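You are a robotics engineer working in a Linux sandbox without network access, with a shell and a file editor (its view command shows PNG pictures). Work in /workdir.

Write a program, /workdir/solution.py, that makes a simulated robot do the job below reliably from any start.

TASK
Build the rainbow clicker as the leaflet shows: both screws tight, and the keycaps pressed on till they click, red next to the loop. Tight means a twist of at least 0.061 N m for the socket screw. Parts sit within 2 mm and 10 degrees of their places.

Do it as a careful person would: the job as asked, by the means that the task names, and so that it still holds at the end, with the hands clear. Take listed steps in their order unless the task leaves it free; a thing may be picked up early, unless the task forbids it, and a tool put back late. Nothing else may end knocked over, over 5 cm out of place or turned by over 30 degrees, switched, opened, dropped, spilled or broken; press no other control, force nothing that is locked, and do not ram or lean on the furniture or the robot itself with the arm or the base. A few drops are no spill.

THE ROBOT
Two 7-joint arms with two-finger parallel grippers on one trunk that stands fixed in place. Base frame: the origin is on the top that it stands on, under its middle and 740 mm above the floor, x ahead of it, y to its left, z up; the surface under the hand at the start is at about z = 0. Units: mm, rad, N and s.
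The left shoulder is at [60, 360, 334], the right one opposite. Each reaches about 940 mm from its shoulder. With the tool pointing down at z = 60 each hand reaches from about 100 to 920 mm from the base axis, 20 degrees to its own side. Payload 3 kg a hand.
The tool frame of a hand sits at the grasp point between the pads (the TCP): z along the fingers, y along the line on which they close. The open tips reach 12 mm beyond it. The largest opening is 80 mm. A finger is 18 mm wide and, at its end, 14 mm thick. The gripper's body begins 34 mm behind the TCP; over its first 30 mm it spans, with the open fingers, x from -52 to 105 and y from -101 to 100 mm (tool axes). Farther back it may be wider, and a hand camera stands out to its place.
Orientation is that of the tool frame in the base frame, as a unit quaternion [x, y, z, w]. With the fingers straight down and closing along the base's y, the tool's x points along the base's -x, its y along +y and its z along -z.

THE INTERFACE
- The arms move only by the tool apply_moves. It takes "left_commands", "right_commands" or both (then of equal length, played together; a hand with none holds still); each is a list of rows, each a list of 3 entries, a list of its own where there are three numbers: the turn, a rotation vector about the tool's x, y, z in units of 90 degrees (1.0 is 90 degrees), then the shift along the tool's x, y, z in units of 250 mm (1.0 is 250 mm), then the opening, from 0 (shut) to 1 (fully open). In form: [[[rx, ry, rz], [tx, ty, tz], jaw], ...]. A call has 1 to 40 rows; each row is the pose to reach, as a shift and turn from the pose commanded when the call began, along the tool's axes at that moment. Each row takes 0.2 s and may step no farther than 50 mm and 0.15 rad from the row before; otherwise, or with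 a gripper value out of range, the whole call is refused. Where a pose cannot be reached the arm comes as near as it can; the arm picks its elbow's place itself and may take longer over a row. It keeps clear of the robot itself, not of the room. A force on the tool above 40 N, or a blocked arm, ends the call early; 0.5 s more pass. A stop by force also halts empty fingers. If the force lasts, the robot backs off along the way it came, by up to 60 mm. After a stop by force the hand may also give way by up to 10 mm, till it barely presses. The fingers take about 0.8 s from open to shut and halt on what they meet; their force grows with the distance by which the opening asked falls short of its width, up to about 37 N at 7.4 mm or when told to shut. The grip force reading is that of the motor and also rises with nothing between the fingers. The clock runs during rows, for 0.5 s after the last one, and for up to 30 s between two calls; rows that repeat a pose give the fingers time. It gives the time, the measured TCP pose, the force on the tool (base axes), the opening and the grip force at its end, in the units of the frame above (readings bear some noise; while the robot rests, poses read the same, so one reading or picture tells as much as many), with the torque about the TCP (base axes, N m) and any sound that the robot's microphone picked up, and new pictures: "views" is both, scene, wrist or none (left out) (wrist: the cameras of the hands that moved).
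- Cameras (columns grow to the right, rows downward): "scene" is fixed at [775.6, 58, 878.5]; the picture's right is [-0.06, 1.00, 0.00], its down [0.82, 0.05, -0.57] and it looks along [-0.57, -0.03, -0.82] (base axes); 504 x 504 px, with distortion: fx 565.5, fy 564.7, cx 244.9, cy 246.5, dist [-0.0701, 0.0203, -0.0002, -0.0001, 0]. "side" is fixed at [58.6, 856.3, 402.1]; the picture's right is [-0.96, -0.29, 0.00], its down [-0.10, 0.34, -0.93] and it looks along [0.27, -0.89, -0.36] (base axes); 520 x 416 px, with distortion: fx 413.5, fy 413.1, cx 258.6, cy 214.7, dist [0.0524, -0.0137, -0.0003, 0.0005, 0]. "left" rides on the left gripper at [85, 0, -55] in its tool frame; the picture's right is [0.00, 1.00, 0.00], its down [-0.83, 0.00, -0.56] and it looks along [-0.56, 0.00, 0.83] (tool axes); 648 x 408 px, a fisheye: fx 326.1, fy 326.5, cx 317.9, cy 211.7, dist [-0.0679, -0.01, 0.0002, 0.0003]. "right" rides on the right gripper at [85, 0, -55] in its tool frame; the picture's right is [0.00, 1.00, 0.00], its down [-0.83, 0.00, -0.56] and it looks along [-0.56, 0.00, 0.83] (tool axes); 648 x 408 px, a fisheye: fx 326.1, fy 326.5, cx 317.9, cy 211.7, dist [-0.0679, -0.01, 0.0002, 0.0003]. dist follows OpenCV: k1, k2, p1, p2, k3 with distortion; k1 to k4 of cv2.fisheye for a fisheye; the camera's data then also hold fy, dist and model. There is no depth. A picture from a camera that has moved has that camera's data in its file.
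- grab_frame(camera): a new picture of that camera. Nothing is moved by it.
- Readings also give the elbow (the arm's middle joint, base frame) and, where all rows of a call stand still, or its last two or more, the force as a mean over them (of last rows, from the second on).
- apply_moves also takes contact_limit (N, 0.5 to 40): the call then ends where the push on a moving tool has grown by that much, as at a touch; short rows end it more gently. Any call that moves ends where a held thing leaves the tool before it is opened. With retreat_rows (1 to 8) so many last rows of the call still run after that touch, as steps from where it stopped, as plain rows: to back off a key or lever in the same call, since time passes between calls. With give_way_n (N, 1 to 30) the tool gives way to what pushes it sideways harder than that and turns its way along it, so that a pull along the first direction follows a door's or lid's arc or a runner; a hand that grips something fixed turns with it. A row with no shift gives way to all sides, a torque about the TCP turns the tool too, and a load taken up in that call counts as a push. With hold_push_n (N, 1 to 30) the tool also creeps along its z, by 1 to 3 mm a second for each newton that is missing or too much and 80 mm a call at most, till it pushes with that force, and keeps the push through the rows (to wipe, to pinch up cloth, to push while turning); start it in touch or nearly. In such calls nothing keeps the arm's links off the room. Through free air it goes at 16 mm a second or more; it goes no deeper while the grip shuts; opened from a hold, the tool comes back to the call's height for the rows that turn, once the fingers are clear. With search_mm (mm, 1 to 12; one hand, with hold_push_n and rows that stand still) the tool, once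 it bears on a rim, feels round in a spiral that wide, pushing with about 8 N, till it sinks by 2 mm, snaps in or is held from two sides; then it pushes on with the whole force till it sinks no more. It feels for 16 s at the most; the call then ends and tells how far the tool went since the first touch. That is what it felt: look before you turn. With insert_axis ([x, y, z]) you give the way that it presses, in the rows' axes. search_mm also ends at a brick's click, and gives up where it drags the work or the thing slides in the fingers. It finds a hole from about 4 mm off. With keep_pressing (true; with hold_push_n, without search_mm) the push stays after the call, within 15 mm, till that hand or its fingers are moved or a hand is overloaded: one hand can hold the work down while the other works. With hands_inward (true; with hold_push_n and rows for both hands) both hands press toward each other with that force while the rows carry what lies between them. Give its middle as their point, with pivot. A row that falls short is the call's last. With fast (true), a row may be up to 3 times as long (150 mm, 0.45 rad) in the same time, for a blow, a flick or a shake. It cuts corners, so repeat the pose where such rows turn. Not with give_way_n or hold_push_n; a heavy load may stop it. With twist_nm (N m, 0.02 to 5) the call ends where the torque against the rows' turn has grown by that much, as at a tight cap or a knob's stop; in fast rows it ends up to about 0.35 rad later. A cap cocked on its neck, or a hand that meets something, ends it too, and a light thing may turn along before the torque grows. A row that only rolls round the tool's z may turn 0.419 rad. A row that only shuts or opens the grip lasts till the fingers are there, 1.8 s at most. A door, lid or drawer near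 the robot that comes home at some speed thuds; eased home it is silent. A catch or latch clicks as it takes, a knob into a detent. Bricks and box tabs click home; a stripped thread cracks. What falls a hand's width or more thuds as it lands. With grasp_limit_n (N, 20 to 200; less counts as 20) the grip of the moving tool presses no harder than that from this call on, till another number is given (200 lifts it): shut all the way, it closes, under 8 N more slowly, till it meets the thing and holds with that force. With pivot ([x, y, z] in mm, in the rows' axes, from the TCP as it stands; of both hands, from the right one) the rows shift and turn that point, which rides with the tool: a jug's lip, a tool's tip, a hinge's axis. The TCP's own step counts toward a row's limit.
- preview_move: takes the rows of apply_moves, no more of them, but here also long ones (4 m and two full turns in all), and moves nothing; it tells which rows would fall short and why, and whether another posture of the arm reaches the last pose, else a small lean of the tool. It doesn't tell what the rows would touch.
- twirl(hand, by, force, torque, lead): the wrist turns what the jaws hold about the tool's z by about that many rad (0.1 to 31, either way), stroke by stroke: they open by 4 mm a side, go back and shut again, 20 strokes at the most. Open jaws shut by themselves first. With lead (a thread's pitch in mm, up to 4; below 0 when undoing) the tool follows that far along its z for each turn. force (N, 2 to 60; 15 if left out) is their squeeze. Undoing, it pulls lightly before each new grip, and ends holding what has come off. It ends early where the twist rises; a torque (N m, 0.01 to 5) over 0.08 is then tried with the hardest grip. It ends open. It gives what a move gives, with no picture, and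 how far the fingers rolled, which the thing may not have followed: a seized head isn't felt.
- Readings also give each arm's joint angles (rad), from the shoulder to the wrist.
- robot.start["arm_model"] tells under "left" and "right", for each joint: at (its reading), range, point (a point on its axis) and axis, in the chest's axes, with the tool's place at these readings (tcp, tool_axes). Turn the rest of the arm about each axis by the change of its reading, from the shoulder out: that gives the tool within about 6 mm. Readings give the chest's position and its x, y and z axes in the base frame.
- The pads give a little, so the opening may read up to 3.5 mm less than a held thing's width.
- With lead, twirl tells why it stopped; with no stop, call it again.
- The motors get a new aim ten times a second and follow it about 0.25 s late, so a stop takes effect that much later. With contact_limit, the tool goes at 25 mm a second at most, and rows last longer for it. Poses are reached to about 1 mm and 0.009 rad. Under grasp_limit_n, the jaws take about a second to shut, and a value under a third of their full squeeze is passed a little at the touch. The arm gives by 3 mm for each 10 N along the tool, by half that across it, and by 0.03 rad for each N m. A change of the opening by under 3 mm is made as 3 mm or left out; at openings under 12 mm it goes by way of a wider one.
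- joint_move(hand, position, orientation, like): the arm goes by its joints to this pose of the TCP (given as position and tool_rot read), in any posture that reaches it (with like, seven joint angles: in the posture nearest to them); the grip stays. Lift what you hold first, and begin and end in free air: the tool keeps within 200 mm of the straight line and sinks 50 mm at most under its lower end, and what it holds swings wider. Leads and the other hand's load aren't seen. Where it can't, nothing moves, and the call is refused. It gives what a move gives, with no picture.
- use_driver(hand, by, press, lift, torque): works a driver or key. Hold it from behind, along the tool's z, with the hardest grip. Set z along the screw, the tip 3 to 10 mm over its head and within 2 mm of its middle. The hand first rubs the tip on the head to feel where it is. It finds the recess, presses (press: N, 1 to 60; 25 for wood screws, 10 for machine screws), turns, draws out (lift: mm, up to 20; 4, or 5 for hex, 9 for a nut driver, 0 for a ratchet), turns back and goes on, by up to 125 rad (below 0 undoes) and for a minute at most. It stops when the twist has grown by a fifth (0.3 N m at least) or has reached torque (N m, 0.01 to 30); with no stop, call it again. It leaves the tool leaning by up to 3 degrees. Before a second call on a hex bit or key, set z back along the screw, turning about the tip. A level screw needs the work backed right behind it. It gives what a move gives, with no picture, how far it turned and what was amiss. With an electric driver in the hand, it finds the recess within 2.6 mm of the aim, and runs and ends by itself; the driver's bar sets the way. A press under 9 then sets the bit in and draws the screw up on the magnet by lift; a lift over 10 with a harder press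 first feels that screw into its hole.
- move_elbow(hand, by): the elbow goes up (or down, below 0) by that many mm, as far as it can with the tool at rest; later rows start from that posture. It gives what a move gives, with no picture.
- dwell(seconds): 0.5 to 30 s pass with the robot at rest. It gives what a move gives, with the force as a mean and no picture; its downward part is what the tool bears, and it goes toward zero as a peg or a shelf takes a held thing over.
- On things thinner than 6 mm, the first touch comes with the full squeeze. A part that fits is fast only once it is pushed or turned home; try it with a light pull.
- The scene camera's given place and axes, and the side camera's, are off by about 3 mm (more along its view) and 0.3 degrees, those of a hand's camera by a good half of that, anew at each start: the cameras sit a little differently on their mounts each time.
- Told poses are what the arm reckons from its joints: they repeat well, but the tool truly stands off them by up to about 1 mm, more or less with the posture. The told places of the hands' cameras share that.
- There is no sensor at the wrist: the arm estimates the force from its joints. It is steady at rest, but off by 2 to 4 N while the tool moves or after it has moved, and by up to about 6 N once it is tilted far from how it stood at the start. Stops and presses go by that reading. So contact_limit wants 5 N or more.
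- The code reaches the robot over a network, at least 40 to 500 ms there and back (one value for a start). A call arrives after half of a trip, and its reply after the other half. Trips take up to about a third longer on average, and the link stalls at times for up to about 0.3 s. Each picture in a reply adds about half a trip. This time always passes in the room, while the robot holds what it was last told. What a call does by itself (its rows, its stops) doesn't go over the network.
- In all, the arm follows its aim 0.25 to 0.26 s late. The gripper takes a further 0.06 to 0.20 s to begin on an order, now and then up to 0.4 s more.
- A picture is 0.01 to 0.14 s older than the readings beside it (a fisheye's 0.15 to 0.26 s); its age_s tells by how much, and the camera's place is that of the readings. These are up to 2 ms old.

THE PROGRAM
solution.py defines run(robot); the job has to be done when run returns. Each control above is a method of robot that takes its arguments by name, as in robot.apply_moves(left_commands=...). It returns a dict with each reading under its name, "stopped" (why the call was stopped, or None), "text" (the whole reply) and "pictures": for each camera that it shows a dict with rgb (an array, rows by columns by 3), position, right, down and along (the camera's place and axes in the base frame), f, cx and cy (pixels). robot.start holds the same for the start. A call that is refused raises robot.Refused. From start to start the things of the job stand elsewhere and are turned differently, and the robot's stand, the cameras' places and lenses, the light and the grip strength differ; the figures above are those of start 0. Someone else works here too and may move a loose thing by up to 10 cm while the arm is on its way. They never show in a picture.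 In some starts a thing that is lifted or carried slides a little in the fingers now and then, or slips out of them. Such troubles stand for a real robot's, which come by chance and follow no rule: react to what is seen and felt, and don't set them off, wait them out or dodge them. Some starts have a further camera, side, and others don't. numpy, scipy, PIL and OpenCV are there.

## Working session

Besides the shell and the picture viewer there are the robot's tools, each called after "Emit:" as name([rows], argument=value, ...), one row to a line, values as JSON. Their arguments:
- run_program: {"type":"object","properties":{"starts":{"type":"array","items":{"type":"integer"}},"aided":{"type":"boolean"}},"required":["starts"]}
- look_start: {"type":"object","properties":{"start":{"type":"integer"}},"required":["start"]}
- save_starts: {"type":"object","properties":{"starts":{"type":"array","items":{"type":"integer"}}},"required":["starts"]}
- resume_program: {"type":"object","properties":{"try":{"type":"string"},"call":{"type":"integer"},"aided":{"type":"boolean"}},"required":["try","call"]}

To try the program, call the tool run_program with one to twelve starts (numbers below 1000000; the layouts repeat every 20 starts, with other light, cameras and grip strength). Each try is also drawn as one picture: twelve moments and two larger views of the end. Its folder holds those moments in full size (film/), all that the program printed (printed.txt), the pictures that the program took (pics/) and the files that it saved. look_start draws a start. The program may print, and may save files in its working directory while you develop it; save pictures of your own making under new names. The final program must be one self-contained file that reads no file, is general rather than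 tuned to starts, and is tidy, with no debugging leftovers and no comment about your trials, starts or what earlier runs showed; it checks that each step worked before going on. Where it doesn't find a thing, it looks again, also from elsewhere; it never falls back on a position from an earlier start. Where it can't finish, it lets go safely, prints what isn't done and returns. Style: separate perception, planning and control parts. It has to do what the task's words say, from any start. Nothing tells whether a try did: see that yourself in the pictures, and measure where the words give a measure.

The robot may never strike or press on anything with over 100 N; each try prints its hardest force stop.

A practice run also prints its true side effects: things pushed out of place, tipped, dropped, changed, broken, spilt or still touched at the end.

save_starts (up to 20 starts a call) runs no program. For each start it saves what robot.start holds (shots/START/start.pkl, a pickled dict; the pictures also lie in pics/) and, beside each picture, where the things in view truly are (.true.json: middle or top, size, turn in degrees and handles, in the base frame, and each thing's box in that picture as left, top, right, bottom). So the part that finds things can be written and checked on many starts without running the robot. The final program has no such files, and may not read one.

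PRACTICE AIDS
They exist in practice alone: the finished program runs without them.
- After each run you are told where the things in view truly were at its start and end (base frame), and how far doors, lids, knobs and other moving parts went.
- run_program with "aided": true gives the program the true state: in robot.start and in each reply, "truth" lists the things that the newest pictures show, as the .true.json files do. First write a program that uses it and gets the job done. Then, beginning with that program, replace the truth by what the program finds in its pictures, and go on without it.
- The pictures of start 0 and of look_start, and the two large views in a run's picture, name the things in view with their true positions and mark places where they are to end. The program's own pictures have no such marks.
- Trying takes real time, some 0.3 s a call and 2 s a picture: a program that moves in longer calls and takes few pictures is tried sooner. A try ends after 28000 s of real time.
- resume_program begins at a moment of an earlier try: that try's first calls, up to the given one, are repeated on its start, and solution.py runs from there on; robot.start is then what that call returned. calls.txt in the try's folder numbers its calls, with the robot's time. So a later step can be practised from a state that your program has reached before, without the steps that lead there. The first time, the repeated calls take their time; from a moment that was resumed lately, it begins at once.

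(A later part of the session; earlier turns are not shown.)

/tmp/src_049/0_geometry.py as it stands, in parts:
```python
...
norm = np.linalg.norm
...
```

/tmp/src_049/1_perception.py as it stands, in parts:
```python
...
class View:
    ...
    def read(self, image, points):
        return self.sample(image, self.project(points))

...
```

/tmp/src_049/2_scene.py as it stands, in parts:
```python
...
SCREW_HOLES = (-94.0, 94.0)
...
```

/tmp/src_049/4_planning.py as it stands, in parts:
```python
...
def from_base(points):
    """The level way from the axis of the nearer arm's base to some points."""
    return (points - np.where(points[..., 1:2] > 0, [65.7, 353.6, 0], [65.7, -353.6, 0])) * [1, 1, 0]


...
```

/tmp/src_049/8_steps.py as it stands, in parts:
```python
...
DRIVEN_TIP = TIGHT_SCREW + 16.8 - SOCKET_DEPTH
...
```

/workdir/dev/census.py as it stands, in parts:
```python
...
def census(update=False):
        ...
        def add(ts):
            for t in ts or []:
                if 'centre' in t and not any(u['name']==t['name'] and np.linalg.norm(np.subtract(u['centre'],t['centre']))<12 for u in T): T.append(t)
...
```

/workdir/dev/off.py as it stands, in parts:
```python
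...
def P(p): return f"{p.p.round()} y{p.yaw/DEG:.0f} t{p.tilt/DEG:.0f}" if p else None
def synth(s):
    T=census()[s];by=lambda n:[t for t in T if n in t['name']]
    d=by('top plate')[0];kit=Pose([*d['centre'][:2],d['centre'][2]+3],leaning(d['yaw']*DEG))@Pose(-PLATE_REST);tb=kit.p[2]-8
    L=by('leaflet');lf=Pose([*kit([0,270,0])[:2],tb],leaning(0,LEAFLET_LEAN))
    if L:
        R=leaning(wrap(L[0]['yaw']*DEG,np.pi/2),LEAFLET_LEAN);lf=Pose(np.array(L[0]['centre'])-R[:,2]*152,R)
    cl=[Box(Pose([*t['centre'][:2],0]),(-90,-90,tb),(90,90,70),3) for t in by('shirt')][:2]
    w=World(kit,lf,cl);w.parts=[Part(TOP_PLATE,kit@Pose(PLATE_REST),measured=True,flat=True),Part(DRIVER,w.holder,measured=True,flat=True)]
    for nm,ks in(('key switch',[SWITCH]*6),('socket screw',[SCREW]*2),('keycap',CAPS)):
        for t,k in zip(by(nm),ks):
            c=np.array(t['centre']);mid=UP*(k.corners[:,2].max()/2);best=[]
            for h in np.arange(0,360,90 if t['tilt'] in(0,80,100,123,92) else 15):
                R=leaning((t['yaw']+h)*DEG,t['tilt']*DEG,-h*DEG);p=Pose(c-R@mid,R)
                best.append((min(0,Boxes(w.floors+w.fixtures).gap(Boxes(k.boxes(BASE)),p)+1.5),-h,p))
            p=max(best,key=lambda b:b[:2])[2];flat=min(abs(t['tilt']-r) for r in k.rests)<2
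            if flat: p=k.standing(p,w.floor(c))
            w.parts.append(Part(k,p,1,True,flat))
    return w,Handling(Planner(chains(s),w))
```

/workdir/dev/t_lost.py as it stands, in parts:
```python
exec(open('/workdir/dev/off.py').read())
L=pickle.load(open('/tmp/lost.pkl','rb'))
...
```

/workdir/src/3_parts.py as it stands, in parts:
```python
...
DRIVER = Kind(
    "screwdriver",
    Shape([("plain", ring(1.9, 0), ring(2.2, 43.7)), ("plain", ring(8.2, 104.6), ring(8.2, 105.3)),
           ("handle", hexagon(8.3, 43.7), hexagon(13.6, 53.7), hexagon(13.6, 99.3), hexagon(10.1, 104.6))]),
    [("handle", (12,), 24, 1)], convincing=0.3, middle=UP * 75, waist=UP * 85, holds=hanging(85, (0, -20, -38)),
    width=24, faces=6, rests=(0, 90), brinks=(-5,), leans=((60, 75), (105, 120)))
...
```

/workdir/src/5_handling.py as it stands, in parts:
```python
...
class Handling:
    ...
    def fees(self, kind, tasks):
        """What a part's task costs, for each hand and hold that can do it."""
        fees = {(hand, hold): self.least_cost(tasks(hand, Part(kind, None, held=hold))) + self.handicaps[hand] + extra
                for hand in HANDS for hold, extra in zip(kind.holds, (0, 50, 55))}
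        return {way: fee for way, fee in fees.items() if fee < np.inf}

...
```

```bash
cd /workdir && cat > /tmp/a.py <<'E'
exec(open('/workdir/dev/off.py').read())
C=census();done=set()
for s in sorted(C):
    d=[t for t in C[s] if t['name']=='top plate'][0];key=(s%20,round(d['centre'][0]/20),round(d['centre'][1]/20))
    if key in done: continue
    done.add(key)
    if abs(d['centre'][1])<75: continue
    w,h=synth(s);out=[]
    for dx in (0,30):
      for x in SCREW_HOLES:
        r=norm(from_base(w.case([x,dx,0])))
        if r>270: continue
        f=h.fees(DRIVER,partial(h.strokes,[x,dx,DRIVEN_TIP]))
        out.append(f"dx{dx} r{r:.0f} "+' '.join(f"{hd[0]}{DRIVER.holds.index(ho)}:{c:.0f}" for (hd,ho),c in f.items()))
    print(s,P(w.kit),[k for k in C if k%20==s%20 and abs([t for t in C[k] if t['name']=='top plate'][0]['centre'][1]-d['centre'][1])<10 and abs([t for t in C[k] if t['name']=='top plate'][0]['centre'][0]-d['centre'][0])<10],*out,sep=' | ')
E
python /tmp/a.py
```

```text
2 | [ 252. -136.    5.] y-85 t0 | [2, 22, 62] | dx0 r231 l0:36 l1:98 l2:104 r2:126 | dx30 r258 l0:37 l1:86 l2:104 r1:186 r2:123
3 | [284. -98.   4.] y-84 t0 | [3, 43, 63]
12 | [210. 148.   6.] y-88 t0 | [12, 32, 72, 92, 112, 152, 192, 212, 232] | dx0 r180 r1:184 r2:194 | dx30 r204 l2:190 r0:134 r1:125 r2:138
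13 | [ 244. -189.    3.] y-89 t0 | [13, 73, 93, 113] | dx0 r193 l1:185 l2:127 r2:191 | dx30 r222 l0:42 l1:99 l2:128 r2:154
18 | [ 201. -120.    1.] y-83 t0 | [18, 78, 98] | dx0 r203 l0:131 l1:125 l2:124 r2:190 | dx30 r228 l0:34 l1:95 l2:103 r2:136Traceback (most recent call last):
  File "/tmp/a.py", line 8, in <module>
    w,h=synth(s);out=[]
        ~~~~~^^^
  File "<string>", line 31, in synth
  File "<string>", line 5, in chains
FileNotFoundError: [Errno 2] No such file or directory: '/workdir/shots/52/start.pkl'
```

```bash
cd /workdir && wc -l src/*.py dev/*.py
```

```text
   161 src/0_geometry.py
   352 src/1_perception.py
   149 src/2_scene.py
   300 src/3_parts.py
   478 src/4_planning.py
   285 src/5_handling.py
   293 src/6_control.py
   191 src/7_job.py
   449 src/8_steps.py
    51 dev/ba.py
    43 dev/cam.py
    26 dev/census.py
    21 dev/chaos.py
    33 dev/dv.py
    10 dev/ed.py
    19 dev/flips.py
    20 dev/fv.py
    14 dev/high.py
   163 dev/hooks.py
     9 dev/kit.py
   107 dev/lib0.py
    17 dev/mont.py
    31 dev/off.py
     7 dev/rs.py
    14 dev/slips.py
    13 dev/sm.py
    10 dev/sp.py
    14 dev/t1.py
    10 dev/t2.py
    16 dev/t_census.py
    42 dev/t_edge.py
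    22 dev/t_exit.py
    19 dev/t_fit.py
    27 dev/t_lost.py
    26 dev/t_lost0.py
    23 dev/t_plan.py
    35 dev/t_shape.py
    20 dev/t_survey.py
    18 dev/t_sweep.py
    30 dev/x_edge.py
    16 dev/x_inspect.py
    37 dev/x_self.py
  3621 total
```

```bash
cd /workdir && cat src/0_geometry.py src/1_perception.py
```

```text
"""Builds the rainbow clicker: six switches, the top plate, two screws and six keycaps.

The file has five parts: geometry, perception, planning, control and the job itself.
Lengths are in mm and angles in rad. A part's own frame has its z along its axis, pointing up when
the part is built in. The kit's frame lies on the mat under the middle of the case, with x along
the case and y toward the top plate's rest.
"""
import heapq
import itertools
from contextlib import suppress
from dataclasses import dataclass, replace
from functools import cached_property, lru_cache, partial

import cv2
import numpy as np
from scipy.spatial.transform import Rotation

# ======================================================================================
# Geometry
# ======================================================================================

DEG = np.pi / 180
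UP = np.array([0.0, 0.0, 1.0])
HANDS = ("left", "right")
FINGERTIP = 11.8
CAMERA_PLACE = np.array([85.0, 0.0, -55.0])
norm = np.linalg.norm


def unit(vector):
    return vector / (norm(vector, axis=-1, keepdims=True) + 1e-12)


def cross(a, b):
    return a[..., [1, 2, 0]] * b[..., [2, 0, 1]] - a[..., [2, 0, 1]] * b[..., [1, 2, 0]]


def wrap(angle, period=2 * np.pi):
    return (angle + period / 2) % period - period / 2


def ramp(value, zero, one):
    return np.clip((value - zero) / (one - zero), 0, 1)


def lattice(*axes):
    """All combinations of the given coordinates, one point to a row."""
    return np.stack(np.meshgrid(*axes, indexing="ij"), -1).reshape(-1, len(axes)).astype(float)


def strides(start, end, longest):
    """Evenly spaced values after a start, up to an end."""
    return np.linspace(start, end, int(abs(end - start) / longest) + 2)[1:]


def turn(vector):
    """The rotation matrix of a rotation vector."""
    return cv2.Rodrigues(np.array(vector, float))[0]


def turn_vector(matrix):
    return Rotation.from_matrix(matrix).as_rotvec()


def swing(start, end):
    """The rotation vector of the least turn that takes one direction to another."""
    axis = cross(start, end)
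    return unit(axis) * np.arctan2(norm(axis), start @ end)


def leaning(heading, tilt=0.0, spin=0.0):
    """Axes whose z leans from the vertical toward a heading."""
    return turn(UP * heading) @ turn([0, tilt, 0]) @ turn(UP * spin)


def tool_axes(yaw, tilt=0.0):
    """Axes of a hand pointing down. At yaw 0 its camera is on the robot's side; tilt raises it."""
    return turn(UP * yaw) @ np.diag([-1.0, 1.0, -1.0]) @ turn([0, tilt, 0])


class Pose:
    """A place p and axes R. Calling it takes points from its own frame to the outer one."""

    def __init__(self, p=(0, 0, 0), R=np.eye(3)):
        self.p, self.R = np.array(p, float), R

    def __call__(self, points):
        return np.asarray(points, float) @ self.R.T + self.p

    def __matmul__(self, other):
        return Pose(self(other.p), self.R @ other.R)

    @property
    def inverse(self):
        return Pose(-self.p @ self.R, self.R.T)

    @property
    def tilt(self):
        return np.arccos(np.clip(self.R[2, 2], -1, 1))

    @property
    def yaw(self):
        return np.arctan2(self.R[1, 0], self.R[0, 0])

    def shifted(self, shift):
        return Pose(self.p + shift, self.R)

    def nudged(self, twist):
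        """The pose after a shift and a turn (six numbers) along and about its own axes."""
        return self @ Pose(twist[:3], turn(twist[3:]))

    def twist_to(self, other):
        step = self.inverse @ other
        return np.r_[step.p, turn_vector(step.R)]

    def levelled(self):
        return Pose(self.p, leaning(self.yaw))


class Box:
    """A box between two corners in a frame, with room of `margin` kept all round it."""

    def __init__(self, frame, low, high, margin=0.0):
        self.pose = frame @ Pose(np.add(low, high) / 2)
        self.half = np.abs(np.subtract(high, low)) / 2
        self.margin = margin

    def moved(self, frame):
        return Box(frame @ self.pose, -self.half, self.half, self.margin)

    def points(self, count=2, margin=0.0):
        return self.pose(lattice(*[np.linspace(-1, 1, count)] * 3) * (self.half + margin))

    def distance(self, points):
        outside = np.maximum(np.abs(self.pose.inverse(points)) - self.half, 0)
        return norm(outside, axis=-1) - self.margin

    def hides(self, eye, points):
        """Whether the box lies on the lines of sight from the eye to the points."""
        start = self.pose.inverse(eye)
        way = self.pose.inverse(points) - start + 1e-9
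        half = self.half + self.margin
        near, far = (-half - start) / way, (half - start) / way
        enter, leave = np.minimum(near, far).max(-1), np.maximum(near, far).min(-1)
        return (enter < leave) & (enter < 1) & (leave > 0)


def finger_boxes(tool, opening):
    boxes = []
    for side in (-1, 1):
        inner = side * opening / 2
        boxes += [Box(tool, (-9, inner, -8), (9, inner + side * 14, FINGERTIP)),
                  Box(tool, (-10, inner + side * 5, -19), (10, inner + side * 21, -2)),
                  Box(tool, (-10.5, inner + side * 5, -33), (10.5, inner + side * 27, -13))]
    return boxes


def palm_box(tool):
    return Box(tool, (-19, -101, -62), (19, 101, -32), 1)


# ======================================================================================
# Perception: pictures
# ======================================================================================

CAP_COLOURS = ("red", "orange", "yellow", "green", "blue", "purple")
# Lowest and highest hue (degrees) and least saturation of each paint under white light.
PAINTS = {
    "red": (-20, 7, 0.3), "orange": (9, 24, 0.45), "yellow": (40, 66, 0.32),
    "green": (100, 148, 0.25), "blue": (200, 240, 0.3), "purple": (252, 305, 0.22),
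    "teal": (158, 187, 0.25), "stem": (194, 226, 0.33), "wood": (24, 40, 0.24), "handle": (72, 150, 0.3),
}
EDGE_DIRECTIONS = 8
NO_SHIFT = np.zeros((1, 3))


class View:
    """One picture of a hand's fisheye camera."""

    def __init__(self, picture, hand, tool, opening):
        left, _, right = np.linalg.svd(np.column_stack([picture[k] for k in ("right", "down", "along")]))
        self.told = Pose(picture["position"], left @ right)
        self.picture, self.hand, self.tool, self.opening = picture, hand, tool, opening
        self.focal = np.array([picture["f"], picture["fy"]])
        self.centre = np.array([picture["cx"], picture["cy"]])
        self.bend = np.r_[picture["dist"][::-1], 1.0]
        self.correct(np.zeros(6), np.ones(3))

    def correct(self, mount, gains):
        """Starts afresh from the picture, with the camera's true mount and its white balance."""
        for name in ("smooth", "edges"):
            vars(self).pop(name, None)
        self.camera, self.gains, self.maps = self.told.nudged(mount), np.float32(gains), {}
        self.clear = np.zeros(self.picture["rgb"].shape[:2], np.uint8)
        cv2.circle(self.clear, [int(c) for c in self.centre], int(0.95 * self.focal[0]), 1, -1)
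        self.clear[:3] = self.clear[-3:] = 0
        self.cover(finger_boxes(self.tool, self.opening))
        rim = self.project(self.tool(lattice([21], np.linspace(-110, 110, 23), [-31])))
        cv2.fillPoly(self.clear, [np.int32(np.vstack([rim, rim[::-1] + [0, 300]]))], 0)

    def cover(self, boxes):
        """Rules out the pixels that these boxes take up."""
        self.clear = self.uncovered(boxes)

    def uncovered(self, boxes):
        """The clear pixels that these boxes do not take up."""
        mask = self.clear.copy()
        for box in boxes:
            points = box.points(3 if box.half.max() < 30 else 9, box.margin)
            points = points[unit(points - self.camera.p) @ self.camera.R[:, 2] > 0.1]
            if len(points):
                cv2.fillConvexPoly(mask, cv2.convexHull(np.int32(np.round(self.project(points)))), 0)
        return mask

    def project(self, points):
        local = (np.asarray(points, float) - self.camera.p) @ self.camera.R
        radius = np.hypot(local[..., 0], local[..., 1]) + 1e-12
        angle = np.arctan2(radius, local[..., 2])
        scale = angle * np.polyval(self.bend, np.minimum(angle, 1.5) ** 2) / radius
        return local[..., :2] * scale[..., None] * self.focal + self.centre

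    def rays(self, pixels):
        flat = (np.asarray(pixels, float) - self.centre) / self.focal
        angle = bent = norm(flat, axis=-1, keepdims=True) + 1e-12
        for _ in range(8):
            angle = bent / np.polyval(self.bend, angle ** 2)
        return np.concatenate([flat / bent * np.sin(angle), np.cos(angle)], -1) @ self.camera.R.T

    def hit(self, pixels, height):
        rays = self.rays(pixels)
        return self.camera.p + rays * (height - self.camera.p[2]) / np.minimum(rays[..., 2:], -1e-3)

    def scale(self, point):
        """Pixels to the millimetre at a point."""
        return self.focal[0] / norm(point - self.camera.p, axis=-1)

    def sample(self, image, pixels):
        flat = np.float32(pixels).reshape(-1, 2)
        rows = np.resize(flat, (len(flat) // 1024 + 1, 1024, 2))
        values = cv2.remap(image, rows, None, cv2.INTER_LINEAR).reshape(-1, *image.shape[2:])
        return values[:len(flat)].reshape(np.shape(pixels)[:-1] + image.shape[2:])

    def read(self, image, points):
        return self.sample(image, self.project(points))

    def sees(self, points):
        return self.read(self.clear, points) > 0

    @property
    def rgb(self):
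        return np.float32(self.picture["rgb"] * self.gains)

    @cached_property
    def smooth(self):
        return cv2.GaussianBlur(self.rgb, (0, 0), 0.8)

    def glitter(self):
        """How surely each pixel lies in fine detail that is more than grain and runs more than one way."""
        light = cv2.GaussianBlur(self.smooth, (0, 0), 2)
        detail = (self.smooth - light) / (light.mean(2, keepdims=True) + 25)
        dx, dy = cv2.Sobel(detail, -1, 1, 0) / 8, cv2.Sobel(detail, -1, 0, 1) / 8
        xx, yy, xy = (cv2.GaussianBlur((a * b).sum(2), (0, 0), 2) for a, b in ((dx, dx), (dy, dy), (dx, dy)))
        weakest = np.sqrt(np.maximum(0, 0.47 * (xx + yy) - np.hypot((xx - yy) / 2, xy)))
        grain = np.median(weakest[self.clear > 0]) + 0.001
        return ramp(weakest, 1.1 * grain, 2.8 * grain)

    def tint(self, name):
        """How surely each pixel shows a paint, from 0 to 1."""
        hue, saturation, value = cv2.split(cv2.cvtColor(self.smooth, cv2.COLOR_RGB2HSV))
        if name == "black":
            backdrop = cv2.medianBlur(np.uint8(np.minimum(value, 254)), 81)
            return ramp(value / (backdrop + 1), 0.62, 0.38) * ramp(saturation, 0.6, 0.4)
        if name == "plain":
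            return ramp(saturation, 0.42, 0.22)
        if name == "grey":
            return self.tint("plain") * (1 - self.paint("black"))
        if name == "steel":
            return 0.35 + 0.45 * self.glitter()
        low, high, least = PAINTS[name]
        beyond = np.abs(wrap(hue - (low + high) / 2, 360)) - (high - low) / 2
        return ramp(beyond, 2, -2) * ramp(saturation, least - 0.07, least + 0.07) * ramp(saturation * value, 5, 11)

    def paint(self, name):
        """The tint of the clear pixels, kept for the next time."""
        if name not in self.maps:
            self.maps[name] = np.float32(self.tint(name) * self.clear)
        return self.maps[name]

    @cached_property
    def edges(self):
        """For each direction across an edge, how surely each pixel lies on such an edge."""
        light = cv2.GaussianBlur(self.smooth.mean(2), (0, 0), 4) + 25
        dx, dy = (cv2.Sobel(self.smooth, -1, *order) / 8 / light[..., None] for order in ((1, 0), (0, 1)))
        angles = np.arange(EDGE_DIRECTIONS) * np.pi / EDGE_DIRECTIONS
        slope = np.array([norm(dx * np.float32(np.cos(a)) + dy * np.float32(np.sin(a)), axis=2) for a in angles])
        along = np.roll(slope, EDGE_DIRECTIONS // 2, 0)
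        return np.float16((slope - along) / (slope + along + 0.07) * self.clear)


# ======================================================================================
# Perception: shapes and how they are fitted to pictures
# ======================================================================================

def ring(radius, z, sides=16, x=0.0):
    angles = np.arange(sides) * 2 * np.pi / sides
    return np.c_[x + radius * np.cos(angles), radius * np.sin(angles), np.full(sides, z)]


def hexagon(radius, z):
    return ring(radius, z, 6)[:, [1, 0, 2]]


def oblong(length, width, z, corner=0.0, x=0.0):
    signs = np.array([(1, 1), (-1, 1), (-1, -1), (1, -1)])
    angles = (np.arange(4)[:, None] + (np.linspace(0, 1, 4) if corner else 0)) * np.pi / 2
    arcs = corner * np.stack([np.cos(angles), np.sin(angles)], -1)
    flat = ((signs * (np.array([length, width]) / 2 - corner))[:, None] + arcs).reshape(-1, 2)
    return np.c_[flat + [x, 0], np.full(len(flat), z)]


def square(side, z, corner=0.0, x=0.0):
    return oblong(side, side, z, corner, x)


def walk(loop, pitch):
    """Evenly spaced points on a closed line, and its direction at each."""
    steps = np.roll(loop, -1, 0) - loop
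    ends = np.cumsum(norm(steps, axis=1))
    at = np.arange(pitch / 2, ends[-1], pitch)
    index = np.searchsorted(ends, at)
    directions = unit(steps)[index]
    return loop[index] + steps[index] - directions * (ends[index] - at)[:, None], directions


def depth_inside(hull, pixels):
    """How far pixels lie within a convex polygon; below 0 outside."""
    steps = unit(np.roll(hull, -1, 0) - hull)
    inward = np.c_[-steps[:, 1], steps[:, 0]]
    return (pixels @ inward.T - (hull * inward).sum(1)).min(1)


def edge_layers(normals):
    """Which of a view's edge maps goes with each direction across a line."""
    return np.int32(np.round(np.arctan2(normals[:, 1], normals[:, 0]) / np.pi * EDGE_DIRECTIONS)) % EDGE_DIRECTIONS


class Shape:
    """Convex painted solids, in stacks that stand along x, and lines that show on faces turned up."""

    def __init__(self, solids=(), marks=(), pitch=1.5):
        self.solids = [(paint, np.vstack(loops)) for paint, *loops in solids]
        self.marks = [np.vstack(x) for x in zip(*(walk(loop, pitch) for loop in marks))]
        self.pitch = pitch

    def hulls(self, view, pose):
        """Each solid's paint, outline in its own frame and outline in pixels, nearest first."""
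        eye = pose.inverse(view.camera.p)

        def remoteness(solid):
            low, high = solid[1].min(0), solid[1].max(0)
            aside = np.inf if high[0] - low[0] > 50 else abs(round((low[0] + high[0]) / 2) - eye[0])
            return aside, max(low[2] - eye[2], eye[2] - high[2])

        hulls = []
        for paint, corners in sorted(self.solids, key=remoteness):
            pixels = view.project(pose(corners))
            order = cv2.convexHull(np.float32(pixels), returnPoints=False)[:, 0]
            hulls.append((paint, corners[order], pixels[order]))
        return hulls

    def lines(self, view, pose, hulls):
        """The lines that show: paint within, own points, pixels and outward normals of each."""
        found = [(paint, *walk(loop, self.pitch), hulls[:index] + [h for h in hulls[index + 1:] if h[0] == paint])
                 for index, (paint, loop, _) in enumerate(hulls)]
        if self.marks and pose.inverse(view.camera.p)[2] > self.marks[0][:, 2].max():
            found.append((None, *self.marks, [h for h in hulls if h[1][:, 2].max() > self.marks[0][0, 2] + 0.3]))
        for paint, points, directions, nearer in found:
            pixels = view.project(pose(points))
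            for _, _, hull in nearer:
                shown = depth_inside(hull, pixels) < 0.1
                points, directions, pixels = points[shown], directions[shown], pixels[shown]
            if len(points):
                along = unit(view.project(pose(points + 0.1 * directions)) - pixels)
                yield paint, points, pixels, np.c_[along[:, 1], -along[:, 0]]

    def agreement(self, view, pose, shifts=NO_SHIFT):
        """How well the picture bears out the shape at this pose, for each of some small shifts."""
        height, width = view.clear.shape
        moves = np.int32(np.round(view.project(pose.p + shifts) - view.project(pose.p))) @ [1, width]

        def total(image, pixels, layer=0):
            index = np.int32(np.round(pixels)) @ [1, width] + layer * height * width
            return image.ravel().take(index[:, None] + moves, mode="clip").sum(0, dtype=float)

        hulls = self.hulls(view, pose)
        edge = length = fill = area = 0
        for _, _, pixels, normals in self.lines(view, pose, hulls):
            edge += total(view.edges, pixels, edge_layers(normals))
            length += 0.7 * total(view.clear, pixels) + 0.3 * len(pixels)
        if hulls:
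            every = np.vstack([hull for _, _, hull in hulls])
            step = self.pitch * view.scale(pose.p)
            grid = lattice(*[np.arange(low, high, step) for low, high in zip(every.min(0), every.max(0))])
            for paint, _, hull in hulls:
                within = depth_inside(hull, grid) > 0
                fill += total(view.paint(paint), grid[within]) - 0.6 * total(view.clear, grid[within])
                area += within.sum()
                grid = grid[~within]
        return edge / (length + 1e-9) + fill / (area + 1e-9)

    def misfit(self, view, pose, reach):
        """Finds the picture's edges within `reach` pixels of the shape's lines.

        Gives the matched points, the pixels that each moves per mm along the base's axes, the
        pixels that it has to move, and how many points were in sight.
        """
        steps = np.arange(-reach - 2, reach + 2.01, 0.5)
        terms, in_sight = [], 0
        for paint, points, pixels, normals in self.lines(view, pose, self.hulls(view, pose)):
            scan = pixels[:, None] + normals[:, None] * steps[:, None]
            aside = (normals[:, ::-1] * [1, -1])[:, None]
            colour = sum(view.sample(view.smooth, scan + k * aside) for k in (-1, 0, 1)) / 3
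            slope = norm(colour[:, 4:-2] - colour[:, 2:-4], axis=2) / (colour.mean((1, 2))[:, None] + 25)
            before, here, after = slope[:, :-2], slope[:, 1:-1], slope[:, 2:]
            merit = np.sqrt(here) * (here >= before) * (here >= after) * (here > 0.045)
            merit *= np.exp(-0.5 * (steps[4:-4] / reach) ** 2)
            if paint in PAINTS:
                sure = view.sample(view.paint(paint), scan)
                merit *= ramp(sure[:, :-8] - sure[:, 8:], 0.1, 0.7)
            elif paint == "black":
                merit *= colour[:, 5:-3].sum(2) > colour[:, 3:-5].sum(2)
            best = np.arange(len(points)), merit.argmax(1)
            peak = (before[best] - after[best]) / (before[best] - 2 * here[best] + after[best] - 1e-9)
            offset = steps[4:-4][best[1]] + 0.25 * np.clip(peak, -1, 1)
            shown = view.sample(view.clear, scan[:, 1:-1]).all(1)
            in_sight += shown.sum()
            world = pose(points)
            gain = ((view.project(world[:, None] + 0.1 * np.eye(3)) - pixels[:, None]) * normals[:, None]).sum(2)
            terms.append(np.c_[world, gain * 10, offset][shown & (merit[best] > 0)])
        terms = np.vstack(terms + [np.zeros((0, 7))])
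        return terms[:, :3], terms[:, 3:6], terms[:, 6], in_sight


def twist_gains(frame, points, gains):
    """How edge points move in a picture when a frame that carries them is nudged."""
    return np.c_[gains @ frame.R, cross(points - frame.p, gains) @ frame.R]


def robust_weights(offsets, reach):
    return 1 / (1 + (offsets / max(0.5, reach / 3)) ** 2)


# How far a pose may be drawn along and about the base's axes.
FREE = (3, 3, 3, 0.3, 0.3, 0.3)
LEVEL = (3, 3, 0.01, 1e-4, 1e-4, 0.3)


def align(views, shape, pose, slack=FREE, reaches=(3, 3, 2, 2, 1.5), axes=np.eye(3)):
    """Draws a pose onto the edges in the views. `slack` is how far it may be off along and about `axes`."""
    stiffness, moved = np.diag(1 / np.square(slack)), np.zeros(6)
    for reach in reaches:
        frame = Pose(pose.p, axes)
        matrix, pull = stiffness.copy(), -stiffness @ moved
        for view in views:
            points, gains, offsets, _ = shape.misfit(view, pose, reach)
            rows = twist_gains(frame, points, gains)
            weighted = rows.T * robust_weights(offsets, reach)
            matrix += weighted @ rows
            pull += weighted @ offsets
        twist = np.linalg.solve(matrix, pull)
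        pose, moved = frame.nudged(twist) @ frame.inverse @ pose, moved + twist
    return pose


def edge_share(views, shape, pose):
    """The share of the shape's lines in sight that lie on an edge of the picture."""
    misfits = [shape.misfit(view, pose, 2) for view in views]
    return sum((np.abs(m[2]) < 1).sum() for m in misfits) / max(8, sum(m[3] for m in misfits))


def agreement(views, shape, pose, shifts=NO_SHIFT):
    return np.mean([shape.agreement(view, pose, shifts) for view in views], 0)


def search(views, shape, poses, shifts, keep=1):
    """The best few of the poses, each moved by the shift that suits it best."""
    ranked = []
    for pose in poses:
        scores = agreement(views, shape, pose, shifts)
        ranked.append((scores.max(), pose.shifted(shifts[scores.argmax()])))
    return [pose for _, pose in sorted(ranked, key=lambda entry: -entry[0])[:keep]]


def sweep(views, shape, pose, span=12.0):
    """Slides a level shape by up to `span`, and turns it a little, to where its lines lie best on edges."""
    for step, count in ((1.5, int(span / 1.5)), (0.5, 3)):
        across = step * np.arange(-count, count + 1)
        trials = lattice(across, across, step / 100 * np.arange(-4, 5))
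        merits = -1e-3 * norm(trials, axis=1)
        for view in views:
            lines = list(shape.lines(view, pose, shape.hulls(view, pose)))
            points, normals = (np.vstack([line[k] for line in lines]) for k in (1, 3))
            size = 1 + 2 * int(step * view.scale(pose(points)).max() / 2 + 0.3)
            edges = np.array([cv2.dilate(layer, np.ones((size, size))) for layer in np.float32(view.edges)]) * view.clear
            for batch in np.array_split(np.arange(len(trials)), 9):
                moved = points + trials[batch, None] * [1, 1, 0] + trials[batch, None, 2:] * cross(UP, points)
                pixels = np.clip(np.int32(np.round(view.project(pose(moved)))), 0, np.array(edges.shape[:0:-1]) - 1)
                merits[batch] += edges[edge_layers(normals), pixels[..., 1], pixels[..., 0]] @ view.scale(pose(points))
        x, y, angle = trials[merits.argmax()]
        pose = pose.nudged([x, y, 0, 0, 0, angle])
    return pose
```

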